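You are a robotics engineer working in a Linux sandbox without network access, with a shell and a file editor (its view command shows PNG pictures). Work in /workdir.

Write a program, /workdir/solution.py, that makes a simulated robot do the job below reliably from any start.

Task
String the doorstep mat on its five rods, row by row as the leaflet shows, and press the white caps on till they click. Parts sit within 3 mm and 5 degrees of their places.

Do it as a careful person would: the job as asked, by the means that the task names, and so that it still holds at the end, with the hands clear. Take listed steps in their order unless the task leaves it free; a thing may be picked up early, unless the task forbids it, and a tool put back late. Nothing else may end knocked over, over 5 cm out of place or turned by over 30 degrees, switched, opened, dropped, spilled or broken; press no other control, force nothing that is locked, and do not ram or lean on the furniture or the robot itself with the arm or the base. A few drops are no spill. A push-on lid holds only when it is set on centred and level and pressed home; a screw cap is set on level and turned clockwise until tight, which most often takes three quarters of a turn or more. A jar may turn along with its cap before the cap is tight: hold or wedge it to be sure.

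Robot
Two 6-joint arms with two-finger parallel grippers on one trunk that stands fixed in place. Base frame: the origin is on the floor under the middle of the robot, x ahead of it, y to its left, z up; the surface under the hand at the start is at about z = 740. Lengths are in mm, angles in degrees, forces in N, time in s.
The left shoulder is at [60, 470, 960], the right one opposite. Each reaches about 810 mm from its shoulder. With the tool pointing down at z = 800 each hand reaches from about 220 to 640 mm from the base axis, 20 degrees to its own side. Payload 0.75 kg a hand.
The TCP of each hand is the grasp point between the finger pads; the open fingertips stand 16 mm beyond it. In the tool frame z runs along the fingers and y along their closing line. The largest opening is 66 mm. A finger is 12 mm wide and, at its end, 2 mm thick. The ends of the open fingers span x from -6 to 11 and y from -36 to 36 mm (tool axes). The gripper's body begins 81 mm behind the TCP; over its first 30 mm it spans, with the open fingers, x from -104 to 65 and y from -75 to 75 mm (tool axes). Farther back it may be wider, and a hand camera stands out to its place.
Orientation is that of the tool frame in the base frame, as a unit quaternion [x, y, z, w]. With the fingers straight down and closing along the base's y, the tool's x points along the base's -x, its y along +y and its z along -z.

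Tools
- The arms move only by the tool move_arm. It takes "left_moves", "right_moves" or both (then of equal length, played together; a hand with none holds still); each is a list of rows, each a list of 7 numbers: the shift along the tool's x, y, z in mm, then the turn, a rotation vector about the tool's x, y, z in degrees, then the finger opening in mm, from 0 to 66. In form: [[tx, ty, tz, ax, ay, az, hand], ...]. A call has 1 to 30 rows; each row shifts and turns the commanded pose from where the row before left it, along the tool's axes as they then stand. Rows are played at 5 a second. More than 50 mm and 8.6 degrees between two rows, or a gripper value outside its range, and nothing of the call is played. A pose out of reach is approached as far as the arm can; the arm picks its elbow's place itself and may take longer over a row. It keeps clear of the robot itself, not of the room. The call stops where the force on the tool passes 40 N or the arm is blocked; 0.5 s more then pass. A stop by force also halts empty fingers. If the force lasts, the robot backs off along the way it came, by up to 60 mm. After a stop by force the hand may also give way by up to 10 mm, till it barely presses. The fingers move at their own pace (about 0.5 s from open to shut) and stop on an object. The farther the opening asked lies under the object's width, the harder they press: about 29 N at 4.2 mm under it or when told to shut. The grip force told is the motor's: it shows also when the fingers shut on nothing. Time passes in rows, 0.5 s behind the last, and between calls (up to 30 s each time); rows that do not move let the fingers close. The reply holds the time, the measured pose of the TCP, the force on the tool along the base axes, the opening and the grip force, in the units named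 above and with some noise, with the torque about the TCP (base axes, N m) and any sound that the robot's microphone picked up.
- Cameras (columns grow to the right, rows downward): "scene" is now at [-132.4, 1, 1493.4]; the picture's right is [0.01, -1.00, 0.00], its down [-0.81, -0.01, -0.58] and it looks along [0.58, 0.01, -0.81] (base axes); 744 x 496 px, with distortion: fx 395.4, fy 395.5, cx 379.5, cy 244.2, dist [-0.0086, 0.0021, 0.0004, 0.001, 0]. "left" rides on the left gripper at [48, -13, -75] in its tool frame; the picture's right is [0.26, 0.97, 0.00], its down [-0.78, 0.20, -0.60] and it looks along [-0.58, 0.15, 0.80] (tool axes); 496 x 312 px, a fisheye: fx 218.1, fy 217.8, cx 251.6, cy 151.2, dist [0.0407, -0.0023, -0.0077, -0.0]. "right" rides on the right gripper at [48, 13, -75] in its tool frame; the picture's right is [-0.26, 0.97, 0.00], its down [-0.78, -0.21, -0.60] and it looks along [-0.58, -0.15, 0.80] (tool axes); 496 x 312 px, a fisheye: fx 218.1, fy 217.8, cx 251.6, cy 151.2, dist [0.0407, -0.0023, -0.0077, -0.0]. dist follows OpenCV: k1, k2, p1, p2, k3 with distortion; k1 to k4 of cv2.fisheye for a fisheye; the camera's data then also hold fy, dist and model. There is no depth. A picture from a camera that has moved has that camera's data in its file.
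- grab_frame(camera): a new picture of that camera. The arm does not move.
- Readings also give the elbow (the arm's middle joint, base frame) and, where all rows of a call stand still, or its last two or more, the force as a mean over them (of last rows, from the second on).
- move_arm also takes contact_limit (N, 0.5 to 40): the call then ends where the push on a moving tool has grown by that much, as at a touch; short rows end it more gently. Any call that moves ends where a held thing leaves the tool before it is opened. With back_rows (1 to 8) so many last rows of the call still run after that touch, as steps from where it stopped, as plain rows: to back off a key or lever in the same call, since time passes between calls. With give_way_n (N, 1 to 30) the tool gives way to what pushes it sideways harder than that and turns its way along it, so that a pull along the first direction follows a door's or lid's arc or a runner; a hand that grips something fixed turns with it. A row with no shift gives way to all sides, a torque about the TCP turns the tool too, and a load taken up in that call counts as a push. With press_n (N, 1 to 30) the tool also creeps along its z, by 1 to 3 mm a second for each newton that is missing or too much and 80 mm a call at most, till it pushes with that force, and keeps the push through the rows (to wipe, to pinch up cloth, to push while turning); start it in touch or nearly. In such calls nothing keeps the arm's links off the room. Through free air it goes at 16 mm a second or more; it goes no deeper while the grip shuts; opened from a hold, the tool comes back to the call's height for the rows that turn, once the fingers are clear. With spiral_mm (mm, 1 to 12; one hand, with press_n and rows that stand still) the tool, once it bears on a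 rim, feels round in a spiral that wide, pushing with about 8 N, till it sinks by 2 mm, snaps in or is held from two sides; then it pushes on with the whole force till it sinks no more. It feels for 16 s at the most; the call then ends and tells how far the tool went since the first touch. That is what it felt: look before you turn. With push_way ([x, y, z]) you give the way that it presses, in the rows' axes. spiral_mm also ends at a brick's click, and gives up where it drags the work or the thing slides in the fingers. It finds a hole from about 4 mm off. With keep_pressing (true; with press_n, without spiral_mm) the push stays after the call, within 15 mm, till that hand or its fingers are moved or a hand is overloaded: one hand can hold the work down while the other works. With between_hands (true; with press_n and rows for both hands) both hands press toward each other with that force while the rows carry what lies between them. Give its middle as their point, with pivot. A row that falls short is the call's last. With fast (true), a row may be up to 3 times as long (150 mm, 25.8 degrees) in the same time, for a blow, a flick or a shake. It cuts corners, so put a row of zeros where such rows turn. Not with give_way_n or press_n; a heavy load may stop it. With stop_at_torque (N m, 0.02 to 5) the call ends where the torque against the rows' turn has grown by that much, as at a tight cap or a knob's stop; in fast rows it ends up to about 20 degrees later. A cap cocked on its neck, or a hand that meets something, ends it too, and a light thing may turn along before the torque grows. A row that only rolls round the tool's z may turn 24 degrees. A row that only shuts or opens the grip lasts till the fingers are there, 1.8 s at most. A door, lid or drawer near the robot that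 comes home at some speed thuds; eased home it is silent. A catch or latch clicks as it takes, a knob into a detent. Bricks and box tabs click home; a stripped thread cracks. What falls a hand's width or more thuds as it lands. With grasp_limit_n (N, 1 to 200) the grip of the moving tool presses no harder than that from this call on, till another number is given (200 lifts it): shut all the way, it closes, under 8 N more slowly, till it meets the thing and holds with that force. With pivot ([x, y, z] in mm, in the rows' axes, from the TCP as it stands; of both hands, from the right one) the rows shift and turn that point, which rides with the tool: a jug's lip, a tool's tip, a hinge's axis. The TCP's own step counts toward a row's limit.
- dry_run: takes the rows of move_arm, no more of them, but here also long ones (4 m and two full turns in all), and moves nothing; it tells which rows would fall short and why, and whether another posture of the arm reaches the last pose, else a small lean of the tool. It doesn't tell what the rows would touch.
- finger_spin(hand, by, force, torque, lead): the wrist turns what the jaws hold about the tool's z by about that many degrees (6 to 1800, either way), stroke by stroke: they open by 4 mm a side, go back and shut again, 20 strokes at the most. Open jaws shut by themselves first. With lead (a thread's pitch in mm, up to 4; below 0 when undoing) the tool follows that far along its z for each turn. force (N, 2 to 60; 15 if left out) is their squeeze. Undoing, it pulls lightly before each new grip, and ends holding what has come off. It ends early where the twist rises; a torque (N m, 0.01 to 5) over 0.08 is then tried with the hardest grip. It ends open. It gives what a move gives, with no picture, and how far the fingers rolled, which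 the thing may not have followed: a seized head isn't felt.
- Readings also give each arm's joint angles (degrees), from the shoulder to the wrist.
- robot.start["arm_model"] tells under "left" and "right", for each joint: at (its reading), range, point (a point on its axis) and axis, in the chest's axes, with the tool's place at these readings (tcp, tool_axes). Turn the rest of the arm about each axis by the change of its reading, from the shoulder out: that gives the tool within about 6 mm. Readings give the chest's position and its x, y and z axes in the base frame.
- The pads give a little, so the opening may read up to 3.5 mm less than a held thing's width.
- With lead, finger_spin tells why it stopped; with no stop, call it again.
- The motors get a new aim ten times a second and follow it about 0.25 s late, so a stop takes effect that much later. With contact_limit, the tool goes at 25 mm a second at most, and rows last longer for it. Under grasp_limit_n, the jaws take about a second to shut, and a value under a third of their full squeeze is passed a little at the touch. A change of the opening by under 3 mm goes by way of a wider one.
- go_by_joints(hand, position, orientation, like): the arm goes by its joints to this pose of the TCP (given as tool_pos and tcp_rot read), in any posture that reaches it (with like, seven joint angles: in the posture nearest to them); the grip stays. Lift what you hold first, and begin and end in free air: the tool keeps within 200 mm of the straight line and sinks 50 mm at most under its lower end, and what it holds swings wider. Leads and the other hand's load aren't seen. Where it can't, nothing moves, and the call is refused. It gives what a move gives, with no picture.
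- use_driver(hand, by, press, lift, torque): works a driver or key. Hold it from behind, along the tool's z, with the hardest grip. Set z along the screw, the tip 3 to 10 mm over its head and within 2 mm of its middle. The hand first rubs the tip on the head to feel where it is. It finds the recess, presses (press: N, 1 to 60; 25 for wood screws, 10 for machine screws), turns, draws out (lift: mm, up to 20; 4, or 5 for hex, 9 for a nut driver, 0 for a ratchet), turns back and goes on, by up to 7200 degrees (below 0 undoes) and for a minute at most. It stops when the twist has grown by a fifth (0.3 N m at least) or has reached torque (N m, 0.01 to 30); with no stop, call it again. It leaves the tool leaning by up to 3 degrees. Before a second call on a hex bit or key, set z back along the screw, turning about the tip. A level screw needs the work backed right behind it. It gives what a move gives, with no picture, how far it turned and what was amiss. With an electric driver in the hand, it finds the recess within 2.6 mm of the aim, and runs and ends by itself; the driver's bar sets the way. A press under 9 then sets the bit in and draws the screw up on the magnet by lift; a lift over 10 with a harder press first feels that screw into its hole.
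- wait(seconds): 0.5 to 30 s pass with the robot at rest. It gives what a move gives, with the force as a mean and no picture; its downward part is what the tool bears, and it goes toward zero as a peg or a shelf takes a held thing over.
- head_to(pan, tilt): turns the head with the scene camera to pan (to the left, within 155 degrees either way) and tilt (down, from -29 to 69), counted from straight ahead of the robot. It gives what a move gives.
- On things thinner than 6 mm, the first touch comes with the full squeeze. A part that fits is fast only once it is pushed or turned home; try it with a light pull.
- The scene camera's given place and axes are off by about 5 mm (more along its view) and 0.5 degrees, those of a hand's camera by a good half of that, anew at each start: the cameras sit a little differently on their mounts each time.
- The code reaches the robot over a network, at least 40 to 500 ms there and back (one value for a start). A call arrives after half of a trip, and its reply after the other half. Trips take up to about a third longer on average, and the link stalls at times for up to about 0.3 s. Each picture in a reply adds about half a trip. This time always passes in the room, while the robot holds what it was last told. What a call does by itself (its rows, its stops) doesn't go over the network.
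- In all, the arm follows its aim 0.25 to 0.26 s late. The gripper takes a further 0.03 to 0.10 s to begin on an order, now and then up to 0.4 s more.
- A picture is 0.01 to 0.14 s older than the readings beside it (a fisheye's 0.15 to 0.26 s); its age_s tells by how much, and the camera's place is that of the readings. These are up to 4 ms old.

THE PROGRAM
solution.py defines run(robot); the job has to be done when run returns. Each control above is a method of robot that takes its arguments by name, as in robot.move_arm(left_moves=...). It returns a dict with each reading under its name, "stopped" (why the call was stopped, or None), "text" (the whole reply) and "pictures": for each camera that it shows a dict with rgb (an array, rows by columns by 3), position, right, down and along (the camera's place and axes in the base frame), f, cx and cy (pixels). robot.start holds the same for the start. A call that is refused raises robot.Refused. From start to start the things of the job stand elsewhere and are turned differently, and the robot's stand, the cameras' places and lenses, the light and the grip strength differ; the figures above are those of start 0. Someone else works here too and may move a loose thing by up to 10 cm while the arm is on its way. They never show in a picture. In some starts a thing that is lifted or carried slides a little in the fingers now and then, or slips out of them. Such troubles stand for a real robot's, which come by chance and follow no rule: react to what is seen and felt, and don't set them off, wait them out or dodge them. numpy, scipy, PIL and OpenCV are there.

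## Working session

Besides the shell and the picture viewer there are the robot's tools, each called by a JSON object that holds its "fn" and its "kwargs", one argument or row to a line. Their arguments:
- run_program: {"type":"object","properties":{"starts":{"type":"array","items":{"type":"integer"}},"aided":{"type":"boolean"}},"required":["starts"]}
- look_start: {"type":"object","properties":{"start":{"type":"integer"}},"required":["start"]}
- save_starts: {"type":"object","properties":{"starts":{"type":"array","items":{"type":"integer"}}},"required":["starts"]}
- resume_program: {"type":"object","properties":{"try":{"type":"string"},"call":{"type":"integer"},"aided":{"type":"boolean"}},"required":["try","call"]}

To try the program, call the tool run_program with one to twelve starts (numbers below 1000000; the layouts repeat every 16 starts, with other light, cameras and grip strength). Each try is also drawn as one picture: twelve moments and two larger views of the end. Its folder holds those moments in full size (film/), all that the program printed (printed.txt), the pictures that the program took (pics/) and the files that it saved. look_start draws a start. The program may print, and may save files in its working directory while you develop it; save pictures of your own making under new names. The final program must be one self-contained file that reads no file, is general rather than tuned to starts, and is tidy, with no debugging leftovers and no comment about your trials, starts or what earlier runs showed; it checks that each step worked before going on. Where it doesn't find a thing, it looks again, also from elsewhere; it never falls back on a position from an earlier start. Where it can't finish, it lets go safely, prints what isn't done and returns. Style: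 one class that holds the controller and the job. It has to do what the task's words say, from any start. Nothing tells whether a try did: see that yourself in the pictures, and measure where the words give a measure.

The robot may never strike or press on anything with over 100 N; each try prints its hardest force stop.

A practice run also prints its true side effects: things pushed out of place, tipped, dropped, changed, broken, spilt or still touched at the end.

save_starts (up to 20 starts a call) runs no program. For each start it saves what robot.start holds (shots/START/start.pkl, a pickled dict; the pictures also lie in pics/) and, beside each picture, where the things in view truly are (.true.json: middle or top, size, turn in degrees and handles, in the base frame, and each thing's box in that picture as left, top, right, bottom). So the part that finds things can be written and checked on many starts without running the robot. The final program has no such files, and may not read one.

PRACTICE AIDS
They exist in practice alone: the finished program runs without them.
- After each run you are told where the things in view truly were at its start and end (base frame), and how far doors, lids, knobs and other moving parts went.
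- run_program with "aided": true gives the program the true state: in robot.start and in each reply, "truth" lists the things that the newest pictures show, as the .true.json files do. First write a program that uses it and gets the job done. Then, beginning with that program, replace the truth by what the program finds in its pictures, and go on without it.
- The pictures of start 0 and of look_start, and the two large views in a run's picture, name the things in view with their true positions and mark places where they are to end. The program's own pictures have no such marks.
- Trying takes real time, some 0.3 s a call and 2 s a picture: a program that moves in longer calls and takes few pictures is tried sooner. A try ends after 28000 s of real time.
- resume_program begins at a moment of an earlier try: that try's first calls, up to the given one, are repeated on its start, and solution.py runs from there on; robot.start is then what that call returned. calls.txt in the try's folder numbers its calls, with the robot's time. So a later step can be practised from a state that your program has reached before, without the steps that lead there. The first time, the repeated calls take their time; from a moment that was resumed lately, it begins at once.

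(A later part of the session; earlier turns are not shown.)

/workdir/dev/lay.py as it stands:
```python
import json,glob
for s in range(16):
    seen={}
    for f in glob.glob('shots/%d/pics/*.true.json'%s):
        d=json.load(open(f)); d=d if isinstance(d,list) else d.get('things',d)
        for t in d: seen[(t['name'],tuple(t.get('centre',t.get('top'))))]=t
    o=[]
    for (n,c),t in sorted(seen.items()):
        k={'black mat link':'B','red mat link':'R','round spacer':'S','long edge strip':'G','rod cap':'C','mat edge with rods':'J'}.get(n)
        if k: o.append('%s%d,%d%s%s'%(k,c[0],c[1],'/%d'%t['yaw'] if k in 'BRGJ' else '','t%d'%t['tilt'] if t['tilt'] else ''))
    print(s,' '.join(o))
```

```bash
cd /workdir/dev; cat src/2_shapes.py src/5_space.py src/6_plan.py
```

```text
# ---------------------------------------------------------------- shapes

def solid(corners):
    """A convex body: its corners and its bounding planes."""
    corners = np.array(corners, float)
    hull = ConvexHull(corners)
    return Record(corners=corners[hull.vertices], planes=np.unique(hull.equations.round(5), axis=0))


def box(xs, ys, zs):
    return list(product(xs, ys, zs))


def ring(length, width, radius, z):
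    """A level rectangle with round corners, or a circle."""
    quarters = []
    for quarter, (x, y) in enumerate([(1, 1), (-1, 1), (-1, -1), (1, -1)]):
        angles = np.radians(90 * quarter + np.linspace(0, 90, 7))
        quarters.append(np.c_[x * (length / 2 - radius) + radius * np.cos(angles),
                              y * (width / 2 - radius) + radius * np.sin(angles), np.full(7, z)])
    return np.vstack(quarters)


def part_shape(colour, rings, holes):
    """A part given by its rings from top to bottom, with holes along its x axis."""
    shape = solid(np.vstack(rings))
    shape.colour, shape.holes, shape.ends = colour, holes, (rings[0], rings[-1])
    shape.length, shape.width, shape.height = np.ptp(shape.corners, axis=0)
    shape.round = shape.length < 30
    return shape


def bar_shape(colour, length, height, holes):
    levels = [(height / 2, 22), (height / 2 - 2, 23.2), (2 - height / 2, 23.2), (-height / 2, 22)]
    return part_shape(colour, [ring(length, width, 6, z) for z, width in levels], holes)


ROD_PLACES = [160, 80, 0, -80, -160]
HOLE = 7.3
SHAPES = {
    'black link': bar_shape('black', 106, 30, [-40, 40]),
    'red link': bar_shape('red', 106, 30, [-40, 40]),
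    'edge strip': bar_shape('green', 346, 22, ROD_PLACES),
    'spacer': part_shape('yellow', [ring(24, 24, 12, z) for z in (15, -15)], [0]),
    'cap': part_shape('white', [ring(2 * r, 2 * r, r, z) for z, r in [(9, 8.6), (5, 10), (-5, 10), (-9, 9)]], [0]),
}

# The jig's frame lies in the middle of the top of the mat edge that carries the rods, x along them.
BOARD_TOP, TABLE_TOP, JIG_TOP = 749.0, 740.0, 779.0
ROD_LENGTH, ROD_RADIUS = 155.0, 3.0
JIG = Record(rim=ring(346, 22, 6, 0))
BOARD = np.array([[-463, -298], [463, 260]])
TABLE = np.array([[-600, -330], [600, 282]])
RAILS = solid(box((-189, 189), (-38, 38), (-30, -11)))
LEAFLET = solid(box((-212, 212), (-101, -367), [-30]) + box((-212, 212), [-234], [241]))


def inset(area, jig, points):
    """How far the points lie inside an area of the jig's frame."""
    local = carry(inv(jig), points)[..., :2]
    return np.minimum(local - area[0], area[1] - local).min(-1)


def ground_level(jig, points):
    return np.where(inset(BOARD, jig, points) > 0, BOARD_TOP, TABLE_TOP)


def rested(shape, pose, jig):
    """The pose raised or lowered till the part rests on what is under its middle."""
    return shift(z=ground_level(jig, pose[:3, 3]) - carry(pose, shape.corners)[:, 2].min()) @ pose


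def fingers(opening):
    """The two fingers in the tool frame."""
    sections = [(16.5, (-5, 9), 3), (-36, (-26, 25), 24), (-50, (-28, 28), 28), (-74, (-20, 20), 28)]
    return [solid([corner for z, xs, thick in sections
                   for corner in box(xs, (side * opening / 2, side * (opening / 2 + thick)), [z])])
            for side in (1, -1)]


def screened(body, eye, points, margin):
    """Which points the body, grown by the margin, hides from the eye."""
    outside = body.planes[:, :3] @ eye + body.planes[:, 3] - margin
    rate = (points - eye) @ body.planes[:, :3].T + 1e-9
    crossing = -outside / rate
    enters = np.where(rate < 0, crossing, 0).max(-1, initial=0)
    leaves = np.where(rate > 0, crossing, 1).min(-1, initial=1)
    return enters < leaves

# ---------------------------------------------------------------- room to move

def skin(corners, spacing=7):
    """Points all over the surface of a convex body."""
    corners = np.array(corners, float)
    blends = np.array([(a, b, 60 - a - b) for a in range(61) for b in range(61 - a)]) / 60
    blends = blends[np.argsort(blends.min(1), kind='stable')]
    points = np.vstack([corners, *np.tensordot(blends, corners[ConvexHull(corners).simplices.T], 1)])
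    return points[np.unique(np.rint(points / spacing), axis=0, return_index=True)[1]]


# The left hand behind its fingers: slide, motor, wrist, top block, camera stalk and camera.
HAND_BODIES = [box((-18, 18), (-76, 76), (-98, -73)) + box((-33, 31), (-30, 30), [-98]),
               box((-39, 14), (-21, 21), (-134, -86)),
               np.vstack([ring(86, 86, 43, -134), ring(76, 76, 38, -215)]),
               box((-109, -39), (-26, 26), (-137, -113)) + box([-101], (-26, 26), [-96]),
               box((18, 46), (-18, -6), (-91, -82)),
               box((43, 63), (-23, -5), [-81]) + box([53], (-23, -5), (-91, -71))]
FOREARM_BODIES = [box((-26, 26), (-48, 48), (-100, 20)), box((-24, 24), (-35, 35), (-300, -100))]
HAND, FOREARM = (np.vstack([skin(body) for body in bodies]) for bodies in (HAND_BODIES, FOREARM_BODIES))
FINGER = skin(fingers(0)[0].corners, 5)

# Grades of room: how far the hand stays beside and above everything else.
MARGINS = np.array([(2, 1.5), (4, 2), (6, 3), (10, 4), (18, 22)])
SNUG, FREE = 2, len(MARGINS)
MAP_CORNER, MAP_CELL, MAP_SIZE = np.array([-200, -1000]), 2, np.array([650, 1000])


def height_maps(jig, parts):
    """The heights of all that is on and around the table, grown by each of the margins."""
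    fixtures = [box(*BOARD.T, [BOARD_TOP - JIG_TOP]), RAILS.corners, JIG.rim]
    fixtures += [ring(5, 5, 2.5, ROD_LENGTH) + place * X for place in ROD_PLACES]
    fixtures += [box((-212, 212), (-101 - 133 * up, 133 * up - 367), [271 * up - 22]) for up in np.linspace(0, 1, 35)]
    blocks = [carry(jig, np.array(fixture)) for fixture in fixtures]
    blocks += [carry(part.pose, part.shape.corners) for part in parts]
    blocks += [np.array(box((-200, 182), (-650, 650), [840]))]
    blocks += [ring(170, 170, 85, 1000) + [60, 470 * side, 0] for side in (1, -1)]
    heights = np.full(MAP_SIZE[::-1], TABLE_TOP, np.float32)
    for block in sorted(blocks, key=lambda block: block[:, 2].max()):
        outline = cv2.convexHull(np.rint((block[:, :2] - MAP_CORNER) * 16 / MAP_CELL).astype(np.int32))
        cv2.fillConvexPoly(heights, outline, float(block[:, 2].max()), shift=4)
    discs = [cv2.getStructuringElement(cv2.MORPH_ELLIPSE, (int(2 * beside / MAP_CELL) + 1,) * 2) for beside, _ in MARGINS]
    return np.array([cv2.dilate(heights, disc).ravel() + float(above) for disc, (_, above) in zip(discs, MARGINS)])


@lru_cache(maxsize=None)
def hand_points(side, opening):
    finger = FINGER + opening / 2 * Y
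    return np.vstack([HAND * [1, side, 1], finger, finger * [1, -1, 1]])


@lru_cache(maxsize=None)
def hand_corners(side):
    points = hand_points(side, 36)
    return points[ConvexHull(points).vertices]


@lru_cache(maxsize=None)
def part_skin(kind):
    return skin(SHAPES[kind].corners)


def headroom(maps, arm, joints, opening, load=np.zeros((0, 3))):
    """How far the arm and its load could sink from here without losing each grade of room."""
    frames = arm_frames(arm, joints, arm.error)
    points = np.vstack([carry(frames[3], FOREARM), carry(frames[5], hand_points(arm.side, round(opening))),
                        carry(frames[5], load)])
    column, row = (np.clip((points[:, i] - MAP_CORNER[i]) / MAP_CELL + 0.5, 0, MAP_SIZE[i] - 1).astype(int) for i in (0, 1))
    return (points[:, 2] - maps.take(row * MAP_SIZE[0] + column, axis=1)).min(1)


def find_path(maps, arm, end):
    """Joint readings that lead the arm and its load up, across through free air and down to the end, or None."""
    def room(joints):
        return (headroom(maps, arm, joints, arm.opening or arm.width, arm.load) > -3).sum()

    def free(start, stop, grade):
        count = 4 + int(abs(stop - start) @ [1.2, 1.2, 0.9, 0.4, 0.4, 0.3])
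        return all(room(start + (stop - start) * (i * 0.618 % 1)) >= grade for i in range(1, count))

    lifts = np.array([[0, -back, fold, 0, 0, 0] for back, fold in
                      [(2, 0), (5, 0), (10, 2), (16, 4), (23, 8), (20, 20), (32, 12), (36, 28), (46, 20)]])
    ups, downs = ([lift for lift in lifts if room(joints + lift) == FREE and free(joints, joints + lift, room(joints) - 1)]
                  for joints in (arm.joints, end))
    for up, down in sorted(product(ups, downs), key=lambda pair: np.abs(pair).sum()):
        path = np.clip([arm.joints + up, end + down, end], *JOINT_RANGE)
        if free(*path[:2], FREE):
            return path
    return None


# ---------------------------------------------------------------- choosing grasps

ROOM_COST = np.array([np.inf, 9, 3.5, 1, 0, 0])
REGRASP_COST = 4
HOVER = 26
RELEASE = 12


def twins(shape):
    """The turns that leave a part as it was."""
    flips = [0] if shape.colour == 'white' else [0, 180]
    return [turn('x', flip) @ turn('z', spin) for flip in flips for spin in range(0, 360, 15 if shape.round else 180)]


@lru_cache(maxsize=None)
def grasps(kind):
    """The ways to hold a part: the tool's pose in its frame, the width gripped and the risk."""
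    shape, ways = SHAPES[kind], []
    if shape.round:
        leans = range(-180, 180, 10) if shape.colour == 'white' else range(-90, 90, 10)
        for lean, across, (depth, risk) in product(leans, (-3, 0, 3), [(5, 0), (9, 0.3), (12, 0.8), (15, 2)]):
            ways.append(Record(tool=pointing(0, lean) @ shift(-2.5 - across, 0, -depth), width=shape.width,
                               cost=risk + abs(across) / 8))
    else:
        for (roll, width, height), lean, offset, (depth, risk) in product(
                [(0, shape.width, shape.height), (90, shape.height, shape.width)],
                (-20, 0, 15, 25, 35, 43, 50), (-20, 0, 10, 20, 40), [(23, 0), (17, 0.5), (12, 2.5), (8, 6)]):
            tip = carry(pointing(0, lean), FINGER)[:, 2].min()
            ways.append(Record(tool=turn('x', roll) @ shift(-offset, 0, height / 2 - depth - tip) @ pointing(0, lean),
                               width=width, cost=risk + offset ** 2 * shape.length / 65000))
    return ways


def site(purpose, shape, options):
    """Where a hand meets a part. Each option is the part's pose, a turn of the tool on the spot and a risk."""
    poses, spins, costs = (np.array(column) for column in zip(*options))
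    alike = np.array(twins(shape))
    return Record(purpose=purpose, poses=(poses[:, None] @ alike).reshape(-1, 4, 4), costs=costs.repeat(len(alike)),
                  spins=Rotation.from_rotvec(spins, degrees=True).as_matrix().repeat(len(alike), axis=0),
                  ground=min(carry(poses[0], shape.corners)[:, 2].min(), JIG_TOP))


def pick_site(part):
    """A bar may also be taken askew or aslant, for the closing fingers turn it their way."""
    pose, spins = part.pose, [np.zeros(3)]
    if part.shape.round:
        pose = pose @ turn('z', heading(pose[2, :2]))
    else:
        spins += [axis * angle for axis in (pose[:3, 0], Z) for angle in (-24, -12, 12, 24)]
    return site('pick', part.shape, [(pose, spin, norm(spin) / 5) for spin in spins])


def rest_site(shape, pose, jig):
    """A bar may also be let go tilted, to fall on its side."""
    tilts = [0, -37, 37] if not shape.round and abs(pose[2, 2]) < 0.5 else [0]
    return site('rest', shape, [(shift(z=3) @ rested(shape, pose @ turn('x', tilt), jig), np.zeros(3), abs(tilt) / 5)
                                for tilt in tilts])


def rod_site(slot):
    return Record(depth=slot.depth, **vars(site('rods', slot.shape, [(shift(z=slot.depth) @ slot.pose, np.zeros(3), 0)])))


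def appraise(arm, ways, place):
    """For all grasps and options: the tool's pose, the cost to the arm, and a lower bound of the whole cost."""
    held = np.array([way.tool for way in ways])
    lean = np.degrees(np.arccos(np.clip(-held[:, :3, 2] @ (place.spins @ place.poses[:, :3, :3])[:, 2].T, -1, 1)))
    way, option = fit = np.nonzero(lean < (95 if place.purpose == 'rods' else 58))
    tools, costs = np.zeros((*lean.shape, 4, 4)), np.full((2, *lean.shape), np.inf)
    poses = place.poses[option] @ held[way]
    poses[:, :3, :3] = place.spins[option] @ poses[:, :3, :3]
    lowest = (poses[:, 2, :3] @ hand_corners(arm.side).T).min(1) + poses[:, 2, 3] - place.ground
    tools[fit] = poses
    costs[0][fit] = place.costs[option] + (lean[fit] / 45) ** 2 + (strain(arm, poses) + strain(arm, shift(z=HOVER) @ poses)) / 2
    costs[1][fit] = costs[0][fit] + ROOM_COST[np.searchsorted(MARGINS[:, 1], lowest)]
    return tools, *costs


def best_stance(maps, arm, way, place, tools, costs, bounds):
    """The best of a site's options for one grasp, now also judged by the room it leaves."""
    best = Record(cost=np.inf)
    for option in np.argsort(bounds)[:8]:
        for spare in (24, 12, 36) if place.purpose == 'pick' else (RELEASE,):
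            if bounds[option] + 0.3 >= best.cost:
                return best
            sink = headroom(maps, arm, solve_joints(arm, tools[option]), way.width + spare)
            cost, depth = costs[option] + ROOM_COST[(sink > 0).sum()], 0
            if place.purpose == 'rods':
                depths = np.linspace(0, min(sink[SNUG], place.depth), 9)
                within = np.isfinite(strain(arm, np.array([shift(z=-down) @ tools[option] for down in depths])))
                depth = depths[within.cumprod().sum() - 1]
                cost += ((place.depth - depth) / 28) ** 2 if depth >= min(28, place.depth - 1) else np.inf
            if cost < best.cost:
                best = Record(cost=cost, tool=tools[option], pose=place.poses[option], opening=way.width + spare, depth=depth)
    return best


def best_move(arms, ways, source, target, maps_before, maps_after, effort):
    """The best arm and grasp for taking a part from one site to another; its cost is infinite if there is none."""
    choices, best = [], Record(cost=np.inf)
    for arm in arms:
        for way, *ends in zip(ways, *appraise(arm, ways, source), *appraise(arm, ways, target)):
            choices.append((way.cost + ends[2].min() + ends[5].min(), arm, way, ends))
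    for rank, (bound, arm, way, ends) in enumerate(sorted(choices, key=lambda choice: choice[0])):
        if bound + 0.5 >= best.cost or rank > (effort if best.cost < 20 else 4 * effort):
            break
        give = best_stance(maps_after, arm, way, target, *ends[3:])
        if way.cost + ends[2].min() + give.cost < best.cost:
            take = best_stance(maps_before, arm, way, source, *ends[:3])
            if way.cost + take.cost + give.cost < best.cost:
                best = Record(cost=way.cost + take.cost + give.cost, arm=arm, way=way, take=take, give=give, target=target)
    return best


def free_spots(shape, jig, others, roll):
    """The best poses on the board before the jig for laying a part down, each with its risk."""
    taken, spots = np.vstack([spine(other) for other in others] + [jig[:3, 3]]), []
    yaws = range(0, 180, 30) if not shape.round else range(0, 360, 45) if roll else [0]
    for x, y, yaw in product(range(-360, 361, 40), range(110, 231, 40), yaws):
        pose = jig @ shift(x, y) @ turn('z', yaw) @ turn('x', roll)
        line = spine(Record(shape=shape, pose=pose))
        room = min(norm(line[:, None, :2] - taken[:, :2], axis=-1).min() - 24, inset(BOARD, jig, line).min(),
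                   carry(inv(jig), line)[:, 1].min() - 60)
        if room > 18:
            spots.append(Record(pose=rested(shape, pose, jig), risk=40 / room, aside=abs(x) / 100))
    return sorted(spots, key=lambda spot: spot.risk + spot.aside)[:12 + 8 * len(yaws)]


def plan_move(arms, jig, part, slot, others):
    """The next move of a part toward its slot: straight there, or to a spot where it can be gripped anew."""
    before, after = height_maps(jig, others + [part]), height_maps(jig, others)
    source, goal, ways = pick_site(part), rod_site(slot), grasps(part.kind)
    best = best_move(arms, ways, source, goal, before, after, 80)
    if best.cost < 16:
        return best

    def bounds(place):
        return np.array([appraise(arm, ways, place)[2] for arm in arms]) + [[way.cost / 2] for way in ways]

    first, last = bounds(source).min(2), bounds(goal).min(2)
    rolls = [0] if part.shape.round and part.pose[2, 2] > 0.5 else [0, 90]
    spots = [spot for roll in rolls for spot in free_spots(part.shape, jig, others, roll)]
    for spot in spots:
        spot.shape, spot.site = part.shape, rest_site(part.shape, spot.pose, jig)
        here = bounds(spot.site)
        spot.bound = spot.risk + (first + here.min(2)).min() + (here[..., spot.site.costs == 0].min(2) + last).min()
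    for rank, spot in enumerate(sorted(spots, key=lambda spot: spot.bound)):
        if spot.bound + REGRASP_COST >= best.cost or rank > (3 if best.cost < 30 else 25):
            break
        there = best_move(arms, ways, source, spot.site, before, after, 25)
        if there.cost < best.cost:
            onward = best_move(arms, ways, pick_site(spot), goal, height_maps(jig, others + [spot]), after, 25)
            there.cost += REGRASP_COST + spot.risk + onward.cost
            best = min(best, there, key=lambda move: move.cost)
    return best


def mat_slots(jig):
    """Where the parts belong, in the leaflet's order; depth is how far down the rods each one goes."""
    odd = [('black link', 120), ('black link', -40), ('spacer', -160)]
    even = [('spacer', 160), ('red link', 40), ('red link', -120)]
    rows = [odd, even, odd, even, [('edge strip', 0)], [('cap', place) for place in ROD_PLACES]]
    slots = []
    for number, (row, bottom) in enumerate(zip(rows, (0, 30, 60, 90, 120, 143)), 1):
        for kind, place in row:
            slots.append(Record(kind=kind, shape=SHAPES[kind], row=number, depth=ROD_LENGTH - bottom,
                                pose=jig @ shift(place, 0, bottom + SHAPES[kind].height / 2),
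                                steps=0, served=False, clicked=False))
    return slots
```

```bash
cd /workdir/dev; cat src/3_vision.py src/4_find.py
```

```text
# ---------------------------------------------------------------- cameras

def camera_pose(picture):
    pose = shift(*picture['position'])
    axes = np.transpose([picture['right'], picture['down'], picture['along']])
    pose[:3, :3] = Rotation.from_matrix(axes).as_matrix()
    return pose


def make_view(picture, owner):
    """A picture with what is needed to measure in it; its owner is an arm or the head."""
    view = Record(owner=owner, told=camera_pose(picture), rgb=np.asarray(picture['rgb']),
                  focal=np.array([picture['f'], picture.get('fy', picture['f'])]),
                  centre=np.array([picture['cx'], picture['cy']]),
                  lens=picture.get('dist', np.zeros(5)), fisheye=picture.get('model') == 'fisheye')
    view.smooth = cv2.GaussianBlur(view.rgb.astype(np.float32), (0, 0), 0.7)
    view.linear = cv2.GaussianBlur((view.rgb.astype(np.float32) / 255) ** 2.2, (0, 0), 0.7)
    view.on_hand = owner.name != 'scene'
    if view.on_hand:
        view.joints = sharpen(owner, owner.joints, view.told @ inv(owner.mount))
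        view.fingers = fingers(owner.width)
    place_view(view)
    return view


def true_camera(view, error):
    if not view.on_hand:
        return nudge(view.told, error)
    return arm_frames(view.owner, view.joints, error)[-1] @ nudge(view.owner.mount, error[SEAT])


def place_view(view):
    """Brings the view's pose up to date with what is known of its owner's errors."""
    view.pose = true_camera(view, view.owner.error)
    view.eye = view.pose[:3, 3]
    if view.on_hand:
        view.tool = arm_frames(view.owner, view.joints, view.owner.error)[-1]


def project(view, points):
    local = (points - view.eye) @ view.pose[:3, :3]
    k = view.lens
    if view.fisheye:
        angle = np.arctan2(norm(local[..., :2], axis=-1, keepdims=True), local[..., 2:])
        flat = unit(local[..., :2]) * angle * np.polyval([*k[3::-1], 1], np.minimum(angle ** 2, 2))
    else:
        flat = np.clip(local[..., :2] / np.maximum(local[..., 2:], 1), -2, 2)
        square = (flat ** 2).sum(-1, keepdims=True)
        skew = np.array([k[3], k[2]])
        flat = flat * (np.polyval([k[4], k[1], k[0], 1], square) + 2 * (flat @ skew)[..., None]) + square * skew
    return flat * view.focal + view.centre


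def visible(view, points, margin=1.0):
    """Which points lie in the picture and not behind the camera's own fingers."""
    pixels = project(view, points)
    size = np.array(view.rgb.shape[1::-1])
    seen = np.all((pixels > 3) & (pixels < size - 4), axis=-1)
    if view.on_hand:
        seen &= norm(pixels - view.centre, axis=-1) < 0.47 * size[0]
        to_tool = inv(view.tool)
        for finger in view.fingers:
            seen[seen] = ~screened(finger, carry(to_tool, view.eye), carry(to_tool, points[seen]), margin)
    return seen


def sample(image, pixels):
    """The image's values at a two-dimensional array of pixels."""
    return cv2.remap(image, pixels.astype(np.float32), None, cv2.INTER_LINEAR, borderMode=cv2.BORDER_REPLICATE)


# ---------------------------------------------------------------- measuring poses by their edges

def loop_samples(loop, eye, count):
    """Points on a closed line, evenly spread as seen from the eye, and the line's directions there."""
    legs = np.roll(loop, -1, axis=0) - loop
    sights = unit(loop - eye)
    run = np.r_[0, np.cumsum(norm(np.roll(sights, -1, axis=0) - sights, axis=1))]
    at = np.interp((np.arange(count) + 0.5) * run[-1] / count, run, np.arange(len(run)))
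    leg = at.astype(int)
    return loop[leg] + legs[leg] * (at - leg)[:, None], unit(legs[leg])


def model_edges(shape, eye):
    """Points and directions of the edges that a part or the jig shows to the eye, in its own frame."""
    if shape is JIG:
        edges = [loop_samples(JIG.rim, eye, 100)]
        for place, side in product(ROD_PLACES, (-1, 1)):
            if norm(eye - [place, 0, ROD_LENGTH]) < 250:
                flank = place * X + side * ROD_RADIUS * unit(np.cross(Z, eye - place * X))
                heights = np.arange(10, ROD_LENGTH - 14, 6)
                edges.append((flank + np.outer(heights, Z), np.tile(Z, (len(heights), 1))))
    else:
        ahead = unit(-eye)
        across = unit(np.cross(ahead, [0.3, 0.5, 0.8]))
        rays = (shape.corners - eye) @ np.transpose([across, np.cross(ahead, across), ahead])
        flat = 1000 * rays[:, :2] / np.maximum(rays[:, 2:], 1)
        outline = shape.corners[cv2.convexHull(flat.astype(np.float32), returnPoints=False)[:, 0]]
        count = 24 + int(shape.length / 4)
        edges = [loop_samples(outline, eye, count)]
        for rim in shape.ends:
            level = rim[0, 2]
            if eye[2] / level > 1:
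                edges.append(loop_samples(rim, eye, count))
                if shape.colour != 'white' or level < 0:
                    edges += [loop_samples(ring(HOLE, HOLE, HOLE / 2, level) + place * X, eye, 16)
                              for place in shape.holes]
    return (np.vstack(column) for column in zip(*edges))


def common_offsets(clearness, offsets, slope, radius):
    """Where each edge lies at the one shift of the whole model that brings the most of them onto edges."""
    ways = slope @ np.linalg.eigh(slope.T @ slope)[1][:, 1:] / np.median(norm(slope, axis=1))
    shifts = np.array(list(product(np.arange(-radius, radius + 1), repeat=2)))
    tried = shifts @ ways.T
    columns = np.clip(np.rint((tried - offsets[0]) * 2).astype(int), 0, len(offsets) - 1)
    scores = clearness[np.arange(len(slope)), columns].sum(1)
    return tried[np.argmax(scores * (1 - 0.1 * (norm(shifts, axis=1) / radius) ** 2))]


def match_edges(view, shape, pose, radius):
    """Seeks each of the model's edges within so many pixels.

    Gives the normal equations for the step that brings the pose onto the edges found, and a
    score from 0 to 1 for how well the pose fits as it is.
    """
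    points, directions = model_edges(shape, carry(inv(pose), view.eye))
    points, directions = carry(pose, points), directions @ pose[:3, :3].T
    seen = visible(view, points)
    if seen.sum() < 16:
        return Record(matrix=np.zeros((6, 6)), vector=np.zeros(6), score=0.0)
    points, directions = points[seen], directions[seen]
    pixels = project(view, points)
    motion = (project(view, points[:, None] + 0.1 * np.eye(3)) - pixels[:, None]) / 0.1
    along = unit(np.einsum('ni,nij->nj', directions, motion))
    normal = along @ [[0, 1], [-1, 0]]
    slope = np.einsum('nij,nj->ni', motion, normal)

    offsets = np.arange(-radius - 2, radius + 2.1, 0.5)
    grid = pixels[:, None] + offsets[:, None] * normal[:, None]
    profile = sum(sample(view.linear, grid + side * along[:, None]) for side in (-1, 0, 1)) / 3
    level = (profile[:, 2:] + profile[:, :-2]).mean(2) / 4 + profile.mean((1, 2))[:, None] / 2
    contrast = norm(profile[:, 2:] - profile[:, :-2], axis=2) / (level + 0.01)
    before, middle, after, offsets = contrast[:, :-2], contrast[:, 1:-1], contrast[:, 2:], offsets[2:-2]
    agreed = np.zeros(len(points))
    if radius > 3:
        agreed = common_offsets(middle / (middle + 0.5), offsets, slope, radius)
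    window = 1.5 + radius / 4
    peaks = middle * ((middle >= before) & (middle > after))
    choice = np.argmax(np.sqrt(peaks) * np.exp(-((offsets - agreed[:, None]) / window) ** 2), axis=1)
    best = np.arange(len(points)), choice
    vertex = (after - before)[best] / np.maximum((2 * middle - before - after)[best], 1e-6)
    miss = offsets[choice] + 0.25 * np.clip(vertex, -1, 1)
    clear = peaks[best] ** 2 / (peaks[best] ** 2 + 0.15 ** 2)

    scatter = 0.4 ** 2 + (0.25 * norm(slope, axis=1)) ** 2
    trust = clear / (1 + (miss - agreed) ** 2 / (scatter + (window / 2.5) ** 2)) ** 2
    weight = trust * min(1, 2 * trust.mean()) ** 2 / (4 * scatter)
    rows = np.c_[slope, np.radians(np.cross(points - pose[:3, 3], slope))]
    return Record(matrix=rows.T @ (rows * weight[:, None]), vector=rows.T @ (weight * miss),
                  score=clear @ np.exp(-miss ** 2 / (4 * scatter)) / (len(miss) + 4))


def firmness(spread, frame=np.eye(4)):
    """How firmly a pose is known (its inverse covariance), from its spread along a frame's axes."""
    axes = np.kron(np.eye(2), frame[:3, :3])
    return axes @ np.diag(1 / np.square(spread)) @ axes.T


def fit_pose(views, shape, expected, firm, start=None, radii=(12, 8, 5, 4, 3, 2, 2, 2)):
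    """Lets a pose settle on the edges in the views, held to the expected one as firmly as given."""
    pose = expected if start is None else start
    for radius in radii:
        matches = [match_edges(view, shape, pose, radius if view.on_hand else min(radius, 4)) for view in views]
        pull = sum(match.vector for match in matches) + firm @ step_between(pose, expected)
        pose = nudge(pose, np.linalg.solve(sum(match.matrix for match in matches) + firm, pull))
    return Record(pose=pose, scores=[match.score for match in matches])


def adjust(views, things, radii):
    """Fits the errors of arms and head and the poses of the things to all views at once."""
    owners = list({view.owner.name: view.owner for view in views}.values())
    ends = np.cumsum([len(owner.error) for owner in owners] + [6] * len(things))
    spans = np.split(np.arange(ends[-1]), ends[:-1])
    for view in views:
        place_view(view)
    for radius in radii:
        matrix, vector = np.zeros((ends[-1], ends[-1])), np.zeros(ends[-1])
        for owner, span in zip(owners, spans):
            matrix[span, span], vector[span] = 1 / owner.spread ** 2, -owner.error / owner.spread ** 2
            for view in [view for view in views if view.owner is owner]:
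                effect = np.transpose([step_between(view.pose, true_camera(view, owner.error + 0.01 * change)) / 0.01
                                       for change in np.eye(len(span))])
                for thing, own in zip(things, spans[len(owners):]):
                    lever = thing.pose[:3, 3] - view.eye
                    if view.on_hand and norm(lever) > 420:
                        continue
                    match = match_edges(view, thing.shape, thing.pose, radius if view.on_hand else min(radius, 4))
                    swing = np.radians(np.cross(effect[3:].T, lever)).T
                    link = np.c_[-np.vstack([effect[:3] + swing, effect[3:]]), np.eye(6)]
                    both = np.r_[span, own]
                    matrix[np.ix_(both, both)] += link.T @ match.matrix @ link
                    vector[both] += link.T @ match.vector
        for thing, own in zip(things, spans[len(owners):]):
            matrix[np.ix_(own, own)] += thing.firm
            vector[own] += thing.firm @ step_between(thing.pose, thing.expected)
        step = np.linalg.solve(matrix, vector)
        for owner, span in zip(owners, spans):
            owner.error = owner.error + step[span]
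        for thing, own in zip(things, spans[len(owners):]):
            thing.pose = nudge(thing.pose, step[own])
        for view in views:
            place_view(view)


# ---------------------------------------------------------------- finding parts by their colours

CELL = 2.5
PLAN_LEVEL = 763.0


def ramp(values, zero, one):
    return np.clip((values - zero) / (one - zero), 0, 1)


def level_grid(xs, ys, z):
    return np.stack(np.meshgrid(xs, ys, [z]), axis=-1)[:, :, 0].astype(float)


def wood_tint(views, points):
    """The logarithm of the colour that a camera gives to these points of the wooden board."""
    colours = [sample(view.smooth, project(view, points))[visible(view, points, 5)] for view in views]
    logs = np.log(np.vstack(colours) + 4)
    return np.median(logs - logs.mean(1, keepdims=True), axis=0)


def colour_maps(image, tint, window):
    """How well each pixel fits each colour; dark and light are judged within a window."""
    red, green, blue = np.moveaxis(np.log(image + 4) - tint, -1, 0)
    light = (red + green + blue) / 3
    light = light - cv2.medianBlur((light * 44).astype(np.uint8), window) / 44
    warm, lime = red - green, green - blue
    grey = ramp(lime, -0.08, -0.2) * ramp(warm, 0.1, 0) * ramp(warm, -0.45, -0.35)
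    return {'red': ramp(warm - np.maximum(lime, 0) / 2, 0.25, 0.45),
            'yellow': ramp(lime, 0.12, 0.3) * ramp(abs(warm - lime / 10), 0.3, 0.2) * ramp(light + 2 * lime, 0, 0.3),
            'green': ramp(warm, -0.4, -0.5),
            'black': np.maximum(grey * ramp(light, -0.05, -0.3), ramp(light, -0.7, -1.2) * ramp(abs(warm), 0.45, 0.3)),
            'white': grey * ramp(light, 0, 0.2),
            'grey': grey}


def stencil(shape, yaw):
    """Weights that reward a part's colour on its footprint and punish it all around."""
    half = int((shape.length / 2 + 26) / CELL)
    cells = np.arange(-half, half + 1) * CELL
    local = carry(turn('z', -yaw), level_grid(cells, cells, 0))[..., :2]
    local[..., 0] = np.maximum(abs(local[..., 0]) - (shape.length - shape.width) / 2, 0)
    beyond = norm(local, axis=-1) - shape.width / 2
    inner, outer = ramp(beyond, 1, -5), ramp(abs(beyond - 16), 9, 3)
    return (inner / inner.sum() - outer / outer.sum()).astype(np.float32)


def colour_peaks(plan, grid, shape, count):
    """The likeliest upright poses of a part in a plan view of its colour, with their scores."""
    yaws = [0] if shape.round else np.arange(0, 180, 1000 / shape.length)
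    scores = np.array([cv2.filter2D(plan.astype(np.float32), -1, stencil(shape, yaw),
                                    borderType=cv2.BORDER_CONSTANT) for yaw in yaws])
    best = scores.max(0)
    peaks = np.argwhere((best == ndimage.maximum_filter(best, 9)) & (best > 0.2))
    peaks = sorted(map(tuple, peaks), key=lambda peak: -best[peak])[:count]
    return [(best[peak], shift(*grid[peak]) @ turn('z', yaws[scores[:, peak[0], peak[1]].argmax()]))
            for peak in peaks]


def find_jig(view):
    """The jig's pose: of the green bars in the view, the one with the leaflet standing behind it."""
    grid = level_grid(np.arange(300, 900, CELL), np.arange(-600, 600, CELL), JIG_TOP - 4)
    plan = colour_maps(sample(view.smooth, project(view, grid)), view.owner.tint, 41)['green']
    grey = colour_maps(view.smooth, view.owner.tint, 41)['grey'].astype(np.float32)
    paper = level_grid(np.arange(-200, 201, 10), [-108], -16)
    best = Record(score=0.3, pose=None)
    for score, pose in colour_peaks(plan * visible(view, grid), grid, SHAPES['edge strip'], 6):
        pose = shift(z=4) @ pose
        on_paper, before_paper = (sample(grey, project(view, carry(pose, paper + ahead * Y))).mean() for ahead in (0, 45))
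        if score * (on_paper - before_paper / 2) > best.score:
            best = Record(score=score * (on_paper - before_paper / 2), pose=pose)
    return None if best.pose is None else fit_pose([view], JIG, best.pose, firmness([5, 5, 0.1, 0.1, 0.1, 3])).pose


def spine(part):
    """Points along the middle of a part."""
    half = (part.shape.length - part.shape.width) / 2
    return carry(part.pose, np.outer(np.linspace(-half, half, 1 + int(half / 4)), X))


def gap(part, other):
    """The clear distance between two parts, seen from above."""
    apart = norm(spine(part)[:, None, :2] - spine(other)[:, :2], axis=-1).min()
    return apart - (part.shape.width + other.shape.width) / 2


def heading(direction):
    return np.degrees(np.arctan2(direction[1], direction[0]))


def colour_share(view, shape, pose):
    """How much of a part's colour the view shows where the part would be."""
    points = spine(Record(shape=shape, pose=pose))
    points = points[visible(view, points, 4)]
    plan = colour_maps(view.smooth, view.owner.tint, 199)['grey' if shape.colour == 'white' else shape.colour]
    return sample(plan.astype(np.float32), project(view, points)[None]).mean() if len(points) else 0.0


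def measure_loose(views, shape, near, jig, effort=0):
    """The pose of a part on the table about where near is; with more effort, less usual poses are tried."""
    place = shift(*near[:3, 3]) @ turn('z', heading(near[:3, 0]))
    depths = inset(BOARD, jig, carry(place, shape.corners))
    free = firmness([8, 8, 4, 12, 12, 12])
    flat = free if depths.min() < 6 and depths.max() > -6 else firmness([8, 8, 0.7, 0.5, 0.5, 12])
    stances = [np.eye(4)]
    if not shape.round:
        slides = (0, -12, 12, -24, 24) if effort else [0]
        stances = [shift(slide) @ turn('x', roll) for slide in slides for roll in (0, 90)]
    elif effort:
        stances += [turn('z', yaw) @ turn('x', 90) for yaw in range(0, 360, 30)] + [turn('x', 180)]
    starts = [(rested(shape, place @ stance, jig), flat, 0.02) for stance in stances]
    if effort > 1:
        ranges = [10, 10, 12, 180, 0, 180] if shape.round else [10, 10, 12, 8, 20, 90]
        for x, y, z, yaw, pitch, roll in np.random.default_rng(0).uniform(-1, 1, (60 * effort, 6)) * ranges:
            start = rested(shape, place @ shift(x, y) @ turn('z', yaw) @ turn('y', pitch) @ turn('x', roll), jig)
            starts.append((shift(z=max(0, 2 * z)) @ start, free, 0))
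    fits = [fit_pose(views, shape, start, firm) for start, firm, _ in starts]
    merits = [np.mean(fit.scores) + bonus + 0.02 * (fit.pose[2, 2] > 0.99) for fit, (_, _, bonus) in zip(fits, starts)]
    return fits[np.argmax(merits)]


def find_parts(view, jig, kinds, mat_height):
    """The loose parts of these kinds that a view shows, the surest first; some may overlap."""
    corners = carry(jig, np.array(box(*TABLE.T, [0])))
    grid = level_grid(*(np.arange(corners[:, i].min() - 20, corners[:, i].max(), CELL) for i in (0, 1)), PLAN_LEVEL)
    plans = colour_maps(sample(view.smooth, project(view, grid)), view.owner.tint, 41)
    clear = visible(view, grid, 3) & (unit(view.eye - grid)[..., 2] > 0.5)
    for body in (LEAFLET, solid(box((-176, 176), (-14, 14), (-16, mat_height + 2)))):
        clear &= ~screened(body, carry(inv(jig), view.eye), carry(inv(jig), grid), 2)
    found = []
    for kind in kinds:
        shape = SHAPES[kind]
        border = -10 if shape.colour in ('white', 'yellow') else 8
        for score, pose in colour_peaks(plans[shape.colour] * clear * (inset(TABLE, jig, grid) > border), grid, shape, 12):
            fit = measure_loose([view], shape, pose, jig)
            found.append(Record(kind=kind, shape=shape, pose=fit.pose, score=score * fit.scores[0] ** 2))
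    return sorted(found, key=lambda part: -part.score)


def rough_errors(arm, views, parts):
    """The arm's errors, roughly: those that put the parts on their own colours in all its views."""
    free = np.r_[np.arange(6), 12, 13, 14]
    tests = []
    for view in views:
        maps = colour_maps(view.smooth, arm.tint, 99)
        for colour in ('red', 'yellow', 'green', 'black'):
            points = np.vstack([spine(part)[::3] for part in parts if part.shape.colour == colour] + [view.eye + Z])
            points = points[visible(view, points, 8) & (norm(points - view.eye, axis=1) < 450)]
            if len(points):
                plan = maps[colour].astype(np.float32)
                plan = cv2.GaussianBlur(plan, (0, 0), 5) - cv2.GaussianBlur(plan, (0, 0), 20)
                pixels, motion = project(view, points), []
                for change in np.eye(len(arm.error))[free]:
                    moved = Record(**vars(view))
                    moved.pose = true_camera(view, arm.error + change)
                    moved.eye = moved.pose[:3, 3]
                    motion.append(project(moved, points) - pixels)
                tests.append((plan * (3 if colour == 'yellow' else 1), pixels, np.array(motion)))
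    random = np.random.default_rng(0)
    guesses = random.normal(size=(20000, len(free))) * arm.spread[free]
    for _ in range(12):
        scores = sum(sample(plan, pixels + np.tensordot(guesses, motion, 1)).sum(1) for plan, pixels, motion in tests)
        scores -= 0.1 * ((guesses / arm.spread[free]) ** 2).sum(1)
        best = guesses[np.argsort(-scores)[:100]]
        guesses = random.choice(best, 3000) + random.multivariate_normal(np.zeros(len(free)), np.cov(best.T) / 2, 3000)
    error = arm.error.copy()
    error[free] += best.mean(0)
    return error
```

```bash
cd /workdir/dev; cat rec.py build.py lib.py tplan.py tkeep.py; cd ..; python dev/lay.py | cut -c1-260 | head -40; python -c "import ast;ast.parse(open('/workdir/solution.py').read())"; python -m pyflakes /workdir/solution.py 2>&1 | head
```

```text
import pickle, time, traceback
NOTES=[]; KEEP=[]; CALLS=[]; MOVES=[]
def OFFSET(job,attempt): return (0,0,0)
def say(*a): NOTES.append('%d '%(len(CALLS)-1)+' '.join('['+' '.join('%.1f'%x if abs(v).max()>1 else '%.2f'%x for x in v)+']' if isinstance(v,np.ndarray) else '%.2f'%v if isinstance(v,(float,np.floating)) else str(v) for v in a))
class Rec:
    def __init__(s,r): s.r=r; s.start=r.start; s.Refused=r.Refused; s.log=CALLS; CALLS.append(('start',{},s.thin(r.start)))
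    def thin(s,r):
        r=dict(r); r['pictures']={c:{k:v for k,v in p.items() if k!='rgb'} for c,p in r.get('pictures',{}).items()}; return r
    def __getattr__(s,n):
        def f(**k):
            r=getattr(s.r,n)(**k); s.log.append((n,k,s.thin(r))); return r
        return f
    def save(s): pickle.dump(s.log,open('log.pkl','wb')); open('log.txt','w').write('\n'.join(NOTES)+'\n')
def MAIN(job): job.run()
def run(robot):
    robot=Rec(robot); job=MatJob(robot)
    try: MAIN(job)
    except Exception: say(traceback.format_exc()); print(traceback.format_exc()[-120:])
    finally:
        robot.save()
        pickle.dump(dict(owners={o.name:dict(error=o.error,tint=getattr(o,'tint',None)) for o in job.arms+[job.head]},jig=job.jig,keep=KEEP,moves=MOVES),open('state.pkl','wb'))
        print('filled',len(job.filled),'setbacks',sum('SETBACK' in n for n in NOTES),'cpu %.0f'%time.process_time())
import glob,sys,re
src=''.join(open(f).read() for f in sorted(glob.glob('/workdir/dev/src/*.py')))
if sys.argv[1:]==['final']: src=''.join(l for l in src.splitlines(True) if not l.rstrip().endswith('#D'))
else: src+=open('/workdir/dev/rec.py').read()+''.join(open('/workdir/dev/'+f).read() for f in sys.argv[1:])
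compile(src,'s','exec'); open('/workdir/solution.py','w').write(src); print(len(src.splitlines()),'lines')
import glob,json,pickle,sys,os
for f in sorted(glob.glob('/workdir/dev/src/*.py')): exec(compile(open(f).read(),f,'exec'))
sys.path.insert(0,'/workdir/dev')
from mont import mont
np.set_printoptions(precision=2,suppress=True,linewidth=170)
SHORT={'black mat link':'black','red mat link':'red','round spacer':'spacer','long edge strip':'strip','rod cap':'cap'}
def shot_truth(s):
    seen={}
    for f in glob.glob('/workdir/shots/%d/pics/*.true.json'%s):
        d=json.load(open(f)); d=d if isinstance(d,list) else d.get('things',d)
        for t in d: seen[(t['name'],tuple(t['centre']))]=t
    return list(seen.values())
def load(run):
    """log of a run with the pictures put back"""
    d=glob.glob('/workdir/runs/%s'%run)[0]; L=pickle.load(open(d+'/log.pkl','rb'))
    files={c:sorted(glob.glob(d+'/pics/*_%s.png'%c),key=lambda f:int(os.path.basename(f).split('_')[0])) for c in ('scene','left','right')}
    for l in L:
        for c,p in l[2].get('pictures',{}).items():
            if files[c]:
                p['file']=files[c].pop(0)
                if 'rgb' not in p: p['rgb']=cv2.imread(p['file'])[...,::-1].copy()
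    return L
def truth_of(L):
    seen={}
    for l in L:
        for t in l[2].get('truth',[]): seen[(t['name'],tuple(np.round(np.array(t['centre'])/4)))]=t
    return list(seen.values())
D9=['009_start%d'%s for s in (33,35,36,37,38,39,41,42,43,45,46,47)]
KIND={'black mat link':'black link','red mat link':'red link','round spacer':'spacer','long edge strip':'edge strip','rod cap':'cap'}
def tool_of(r,n): T=shift(*r[n+'_tool_pos']); T[:3,:3]=Rotation.from_quat(r[n+'_tcp_rot']).as_matrix(); return T
def views_of(L):
    O={n:Record(name=n,side=g,shoulder=shift(60,470*g,960),signs=np.array([-g,1,1,-g,1,-g]),error=NO_ERROR,spread=ARM_SPREAD) for n,g in (('left',1),('right',-1))}
    for n,a in O.items(): a.mount=inv(tool_of(L[0][2],n))@camera_pose(L[0][2]['pictures'][n])
    arms=list(O.values()); O['scene']=Record(name='scene',error=np.zeros(6),spread=HEAD_SPREAD); V=[]
    for i,l in enumerate(L):
        r=l[2]
        if 'left_tool_pos' in r:
            for a in arms: a.joints=sharpen(a,np.delete(r[a.name+'_joint angles'],2)*a.signs,tool_of(r,a.name)); a.width=r[a.name+'_grip_width']
        if l[0]=='grab_frame': c=l[1]['camera']; V.append(make_view(r['pictures'][c],O[c])); V[-1].call=i
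    return O,V
def true_parts(L):
    P=[]
    for t in truth_of(L):
        if t['name'] in KIND:
            k=KIND[t['name']]; T=shift(*t['centre'])@turn('z',t['yaw'])@turn('x',90*(t['tilt']>60))
            P.append(Record(kind=k,shape=SHAPES[k],pose=T,tilt=t['tilt']))
    return P
def draw(v,things,s=2,crop=None):
    im=cv2.resize(v.rgb[...,::-1],None,fx=s,fy=s,interpolation=cv2.INTER_CUBIC)
    for t in things:
        p,_=model_edges(t.shape,carry(inv(t.pose),v.eye)); p=carry(t.pose,p); uv=(project(v,p[visible(v,p)])+.5)*s-.5
        for u in uv: cv2.circle(im,tuple(np.int32(u*16)),12,(255,255,0),-1,cv2.LINE_AA,4)
    if crop is not None: im=cv2.getRectSubPix(im,crop[1],tuple(map(float,(project(v,crop[0])*s).round())))
    return im[::-1,::-1].copy() if v.on_hand else im
def calibrated(r):
    L=load(r); O,V=views_of(L); A,jig,S,M=pickle.load(open('/workdir/dev/cal_%s.p'%r,'rb'))
    for n in O: O[n].error=A[n]['error']; O[n].tint=A[n]['tint']
    for v in V: place_view(v)
    return L,O,V,Record(kind='jig',shape=JIG,pose=jig),[Record(kind=k,shape=SHAPES[k],pose=p) for k,p in S],M
def state(r):
    d=glob.glob('/workdir/runs/%s'%r)[0]; L=load(r); S=pickle.load(open(d+'/state.pkl','rb'))
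    O={n:Record(name=n,side=g,shoulder=shift(60,470*g,960),signs=np.array([-g,1,1,-g,1,-g]),spread=ARM_SPREAD) for n,g in (('left',1),('right',-1))}
    for n,a in O.items(): a.mount=inv(tool_of(L[0][2],n))@camera_pose(L[0][2]['pictures'][n])
    O['scene']=Record(name='scene',spread=HEAD_SPREAD)
    for n in O: vars(O[n]).update(S['owners'][n])
    def view(i):
        c=L[i][1]['camera']; a=O[c]
        if c!='scene':
            r=[l[2] for l in L[:i] if 'left_tool_pos' in l[2]][-1]
            a.joints=sharpen(a,np.delete(r[c+'_joint angles'],2)*a.signs,tool_of(r,c)); a.width=r[c+'_grip_width']
        return make_view(L[i][2]['pictures'][c],a)
    return Record(L=L,O=O,jig=S['jig'],keep=S['keep'],view=view)
from lib import *
import time
from multiprocessing import Pool
JIGS={4:(606,33),6:(556,183),7:(556,83),9:(556,33),14:(506,-17)}
def layout(s):
    jig=shift(*JIGS.get(s,(556,-17)),779)@turn('z',90); P=[]
    for t in shot_truth(s):
        if t['name'] in KIND:
            k=KIND[t['name']]; P.append(Record(kind=k,shape=SHAPES[k],pose=shift(*t['centre'])@turn('z',t['yaw'])@turn('x',t['tilt']*(t['tilt']>25))))
    return jig,P
def desc(m):
    lean=lambda T:np.degrees(np.arccos(-T[2,2]))
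    return '%s%.0f(l%.0f/%.0f s%.0f q%.0f%s)'%(m.arm.name[0].upper(),m.cost,lean(m.take.tool),lean(m.give.tool),-m.way.tool[0,3],solve_joints(m.arm,m.give.tool)[2],' f%.0f'%(m.target.depth-m.give.depth) if m.target.purpose=='rods' else ' @%d,%d'%tuple(m.give.pose[:2,3]))
def one(s):
    arms=[Record(name=n,side=g,shoulder=shift(60,470*g,960),error=NO_ERROR) for n,g in (('left',1),('right',-1))]
    jig,P=layout(s); done=[]; o='%d: '%s; t=time.time()
    for slot in mat_slots(jig):
        C=sorted([p for p in P if p.kind==slot.kind],key=lambda p:gap(p,Record(shape=SHAPES['edge strip'],pose=jig@shift(y=-30))))
        if not C: break
        p=C[0]; o+=' '+slot.kind[0]+':'
        for i in range(3):
            m=plan_move(arms,jig,p,slot,[u for u in P if u is not p]+done)
            if m.cost==np.inf: o+='FAIL%s'%p.pose[:2,3]; break
            o+=desc(m)
            if m.target.purpose=='rods': break
            p.pose=m.target.poses[0]
        P=[u for u in P if u is not p]; done.append(slot)
    return o+' t%.0f'%(time.time()-t)
if __name__=='__main__':
    for o in Pool(2).imap(one,map(int,sys.argv[1:])): print(o,flush=True)
from lib import *
def show(r,calls,s=1):
    S=state(r); ims=[]
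    for c in calls:
        v=S.view(c); im=draw(v,[Record(shape=JIG if k=='jig' else SHAPES[k],pose=p) for i,k,p in S.keep if i==c],s)
        cv2.putText(im,'%s %d'%(r[9:],c),(5,15),0,0.5,(0,255,0)); ims.append(im)
    return ims
if __name__=='__main__':
    ims=[]
    for a in sys.argv[1:]: r,c=a.split(':'); ims+=show(r,map(int,c.split(',')))
    mont(ims,'/workdir/view/m0.png',cols=min(3,len(ims)))
0 B345,262/-40 B392,174/-12 B569,305/13 B687,262/-53 G481,13/88 R313,-248/-118 R357,-45/119 R543,-387/42 R665,-311/-67 C336,-469 C441,-391 C443,-508 S358,472 S556,247 S562,466 S598,413
1 B317,414/-60 B486,463/48t9 B488,205/-89 B531,298/95 G434,110/93 R348,-236/86 R476,-197/144 R511,-496/-95t8 R614,-179/88 C334,-386 C473,-311 C527,-343 S351,178 S575,446 S680,303 S681,237
2 B427,289/-95 B494,431/-7 B563,233/-105 B678,363/77 G396,-17/-90 R300,-436/-77 R305,-161/90 R398,-292/-117 R648,-282/180 C311,-293 C392,-436 C475,-453 S326,158 S364,357 S480,484 S562,329
3 B349,488/-171 B394,257/178 B551,441/-162 B633,292/-95 G413,-69/67 R303,-366/91 R436,-302/-90 R451,-499/34t9 R669,-446/-76 C401,-256 C440,-404 C476,-407 S377,156 S421,169 S442,322 S498,145
4 B352,414/-88 B444,511/38t10 B612,348/-100 B736,323/-70 G403,75/-109 R363,-313/82 R435,-231/-99 R527,-157/93 R666,-262/13 C507,-384 C512,-512 C548,-344 S363,303 S484,315 S525,225 S548,532
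5 B416,268/38 B547,195/12 B608,82/90 B657,277/-30 G396,-17/-90 R330,-41/-85 R455,-162/-83 R481,-427/140 R689,-315/123 C361,-316 C407,-447 C412,-541 S365,439 S467,112 S567,284 S648,359
6 B322,435/-122 B334,195/115 B432,623/-7 B605,479/-78 G396,183/-90 R304,-103/84 R377,-275/-16 R442,-102/18 R567,-191/98 C285,-242t90 C372,-156 C416,-199 S440,443 S469,378 S472,258 S577,580
7 B387,572/149t9 B476,338/37 B617,119/-80 B636,343/-159 G396,83/-90 R318,-222/78 R494,-399/-110t7 R506,-202/-90 R622,-412/-9t90 C380,-281 C416,-235 C490,-293 S333,371 S391,356 S400,465 S487,489
8 B329,217/59 B389,444/-31 B396,89/-95 B645,310/74 G344,-196/101 R458,-127/-58 R506,-302/-90 R601,-500/-30t10 R630,-372/-178 C394,-452 C416,-407 C438,-463 S321,314 S348,65 S416,368 S486,174
9 B401,241/-159 B441,73/-90 B485,140/86 B630,390/104 G372,-1/87 R462,-440/156t14 R547,-286/-19 R571,-409/-97 R645,-318/75 C358,-287 C395,-341 C476,-357 S310,475 S570,479 S635,276 S642,482
10 B464,-21/-53 B488,114/-90 B517,481/-5t90 B674,371/-29 G331,32/82 R344,-360/-107 R452,-181/-116 R524,-481/151 R649,-486/52t10 C285,-341t32 C425,-347 C450,-283 S348,352 S444,91 S452,278 S469,338
11 B322,-16/62 B395,429/161 B494,312/-15 B628,445/-157 G443,62/-91 R345,-241/-119 R453,-235/74 R506,-302/-90 R671,-310/3 C285,-483t90 C363,-370 C453,-471 S323,280 S356,190 S392,272 S646,335
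12 B389,465/177 B539,394/-13 B557,504/69t9 B673,354/-62 G346,82/94 R328,-206/65 R478,-80/89 R648,-421/168 R665,-320/170 C316,-302 C393,-233 C455,-353 S353,389 S367,338 S429,235 S442,126
13 B443,327/76 B449,232/13 B626,458/-94t8 B687,280/95 G440,-38/-94 R338,-25/-79 R483,-308/3 R608,-330/2 R616,-491/115t9 C398,-367 C449,-454 C476,-407 S304,149 S344,441 S462,524 S506,443
14 B316,282/105 B372,434/120 B480,289/11 B633,230/-166 G329,-23/85 R343,-289/-90 R425,-331/88 R467,-275/87 R637,-361/149 C302,-312 C387,-466 C457,-413 S272,110 S477,445 S548,419 S599,352
15 B366,268/-90 B369,408/-64 B520,372/-111 B617,340/-93 G396,-17/-90 R345,-327/-90 R354,-151/-89 R472,-134/-96 R498,-337/-42 C285,-404t34 C349,-463 C395,-355 S316,104 S414,494 S464,417 S687,260
python3.13: No module named pyflakes
```

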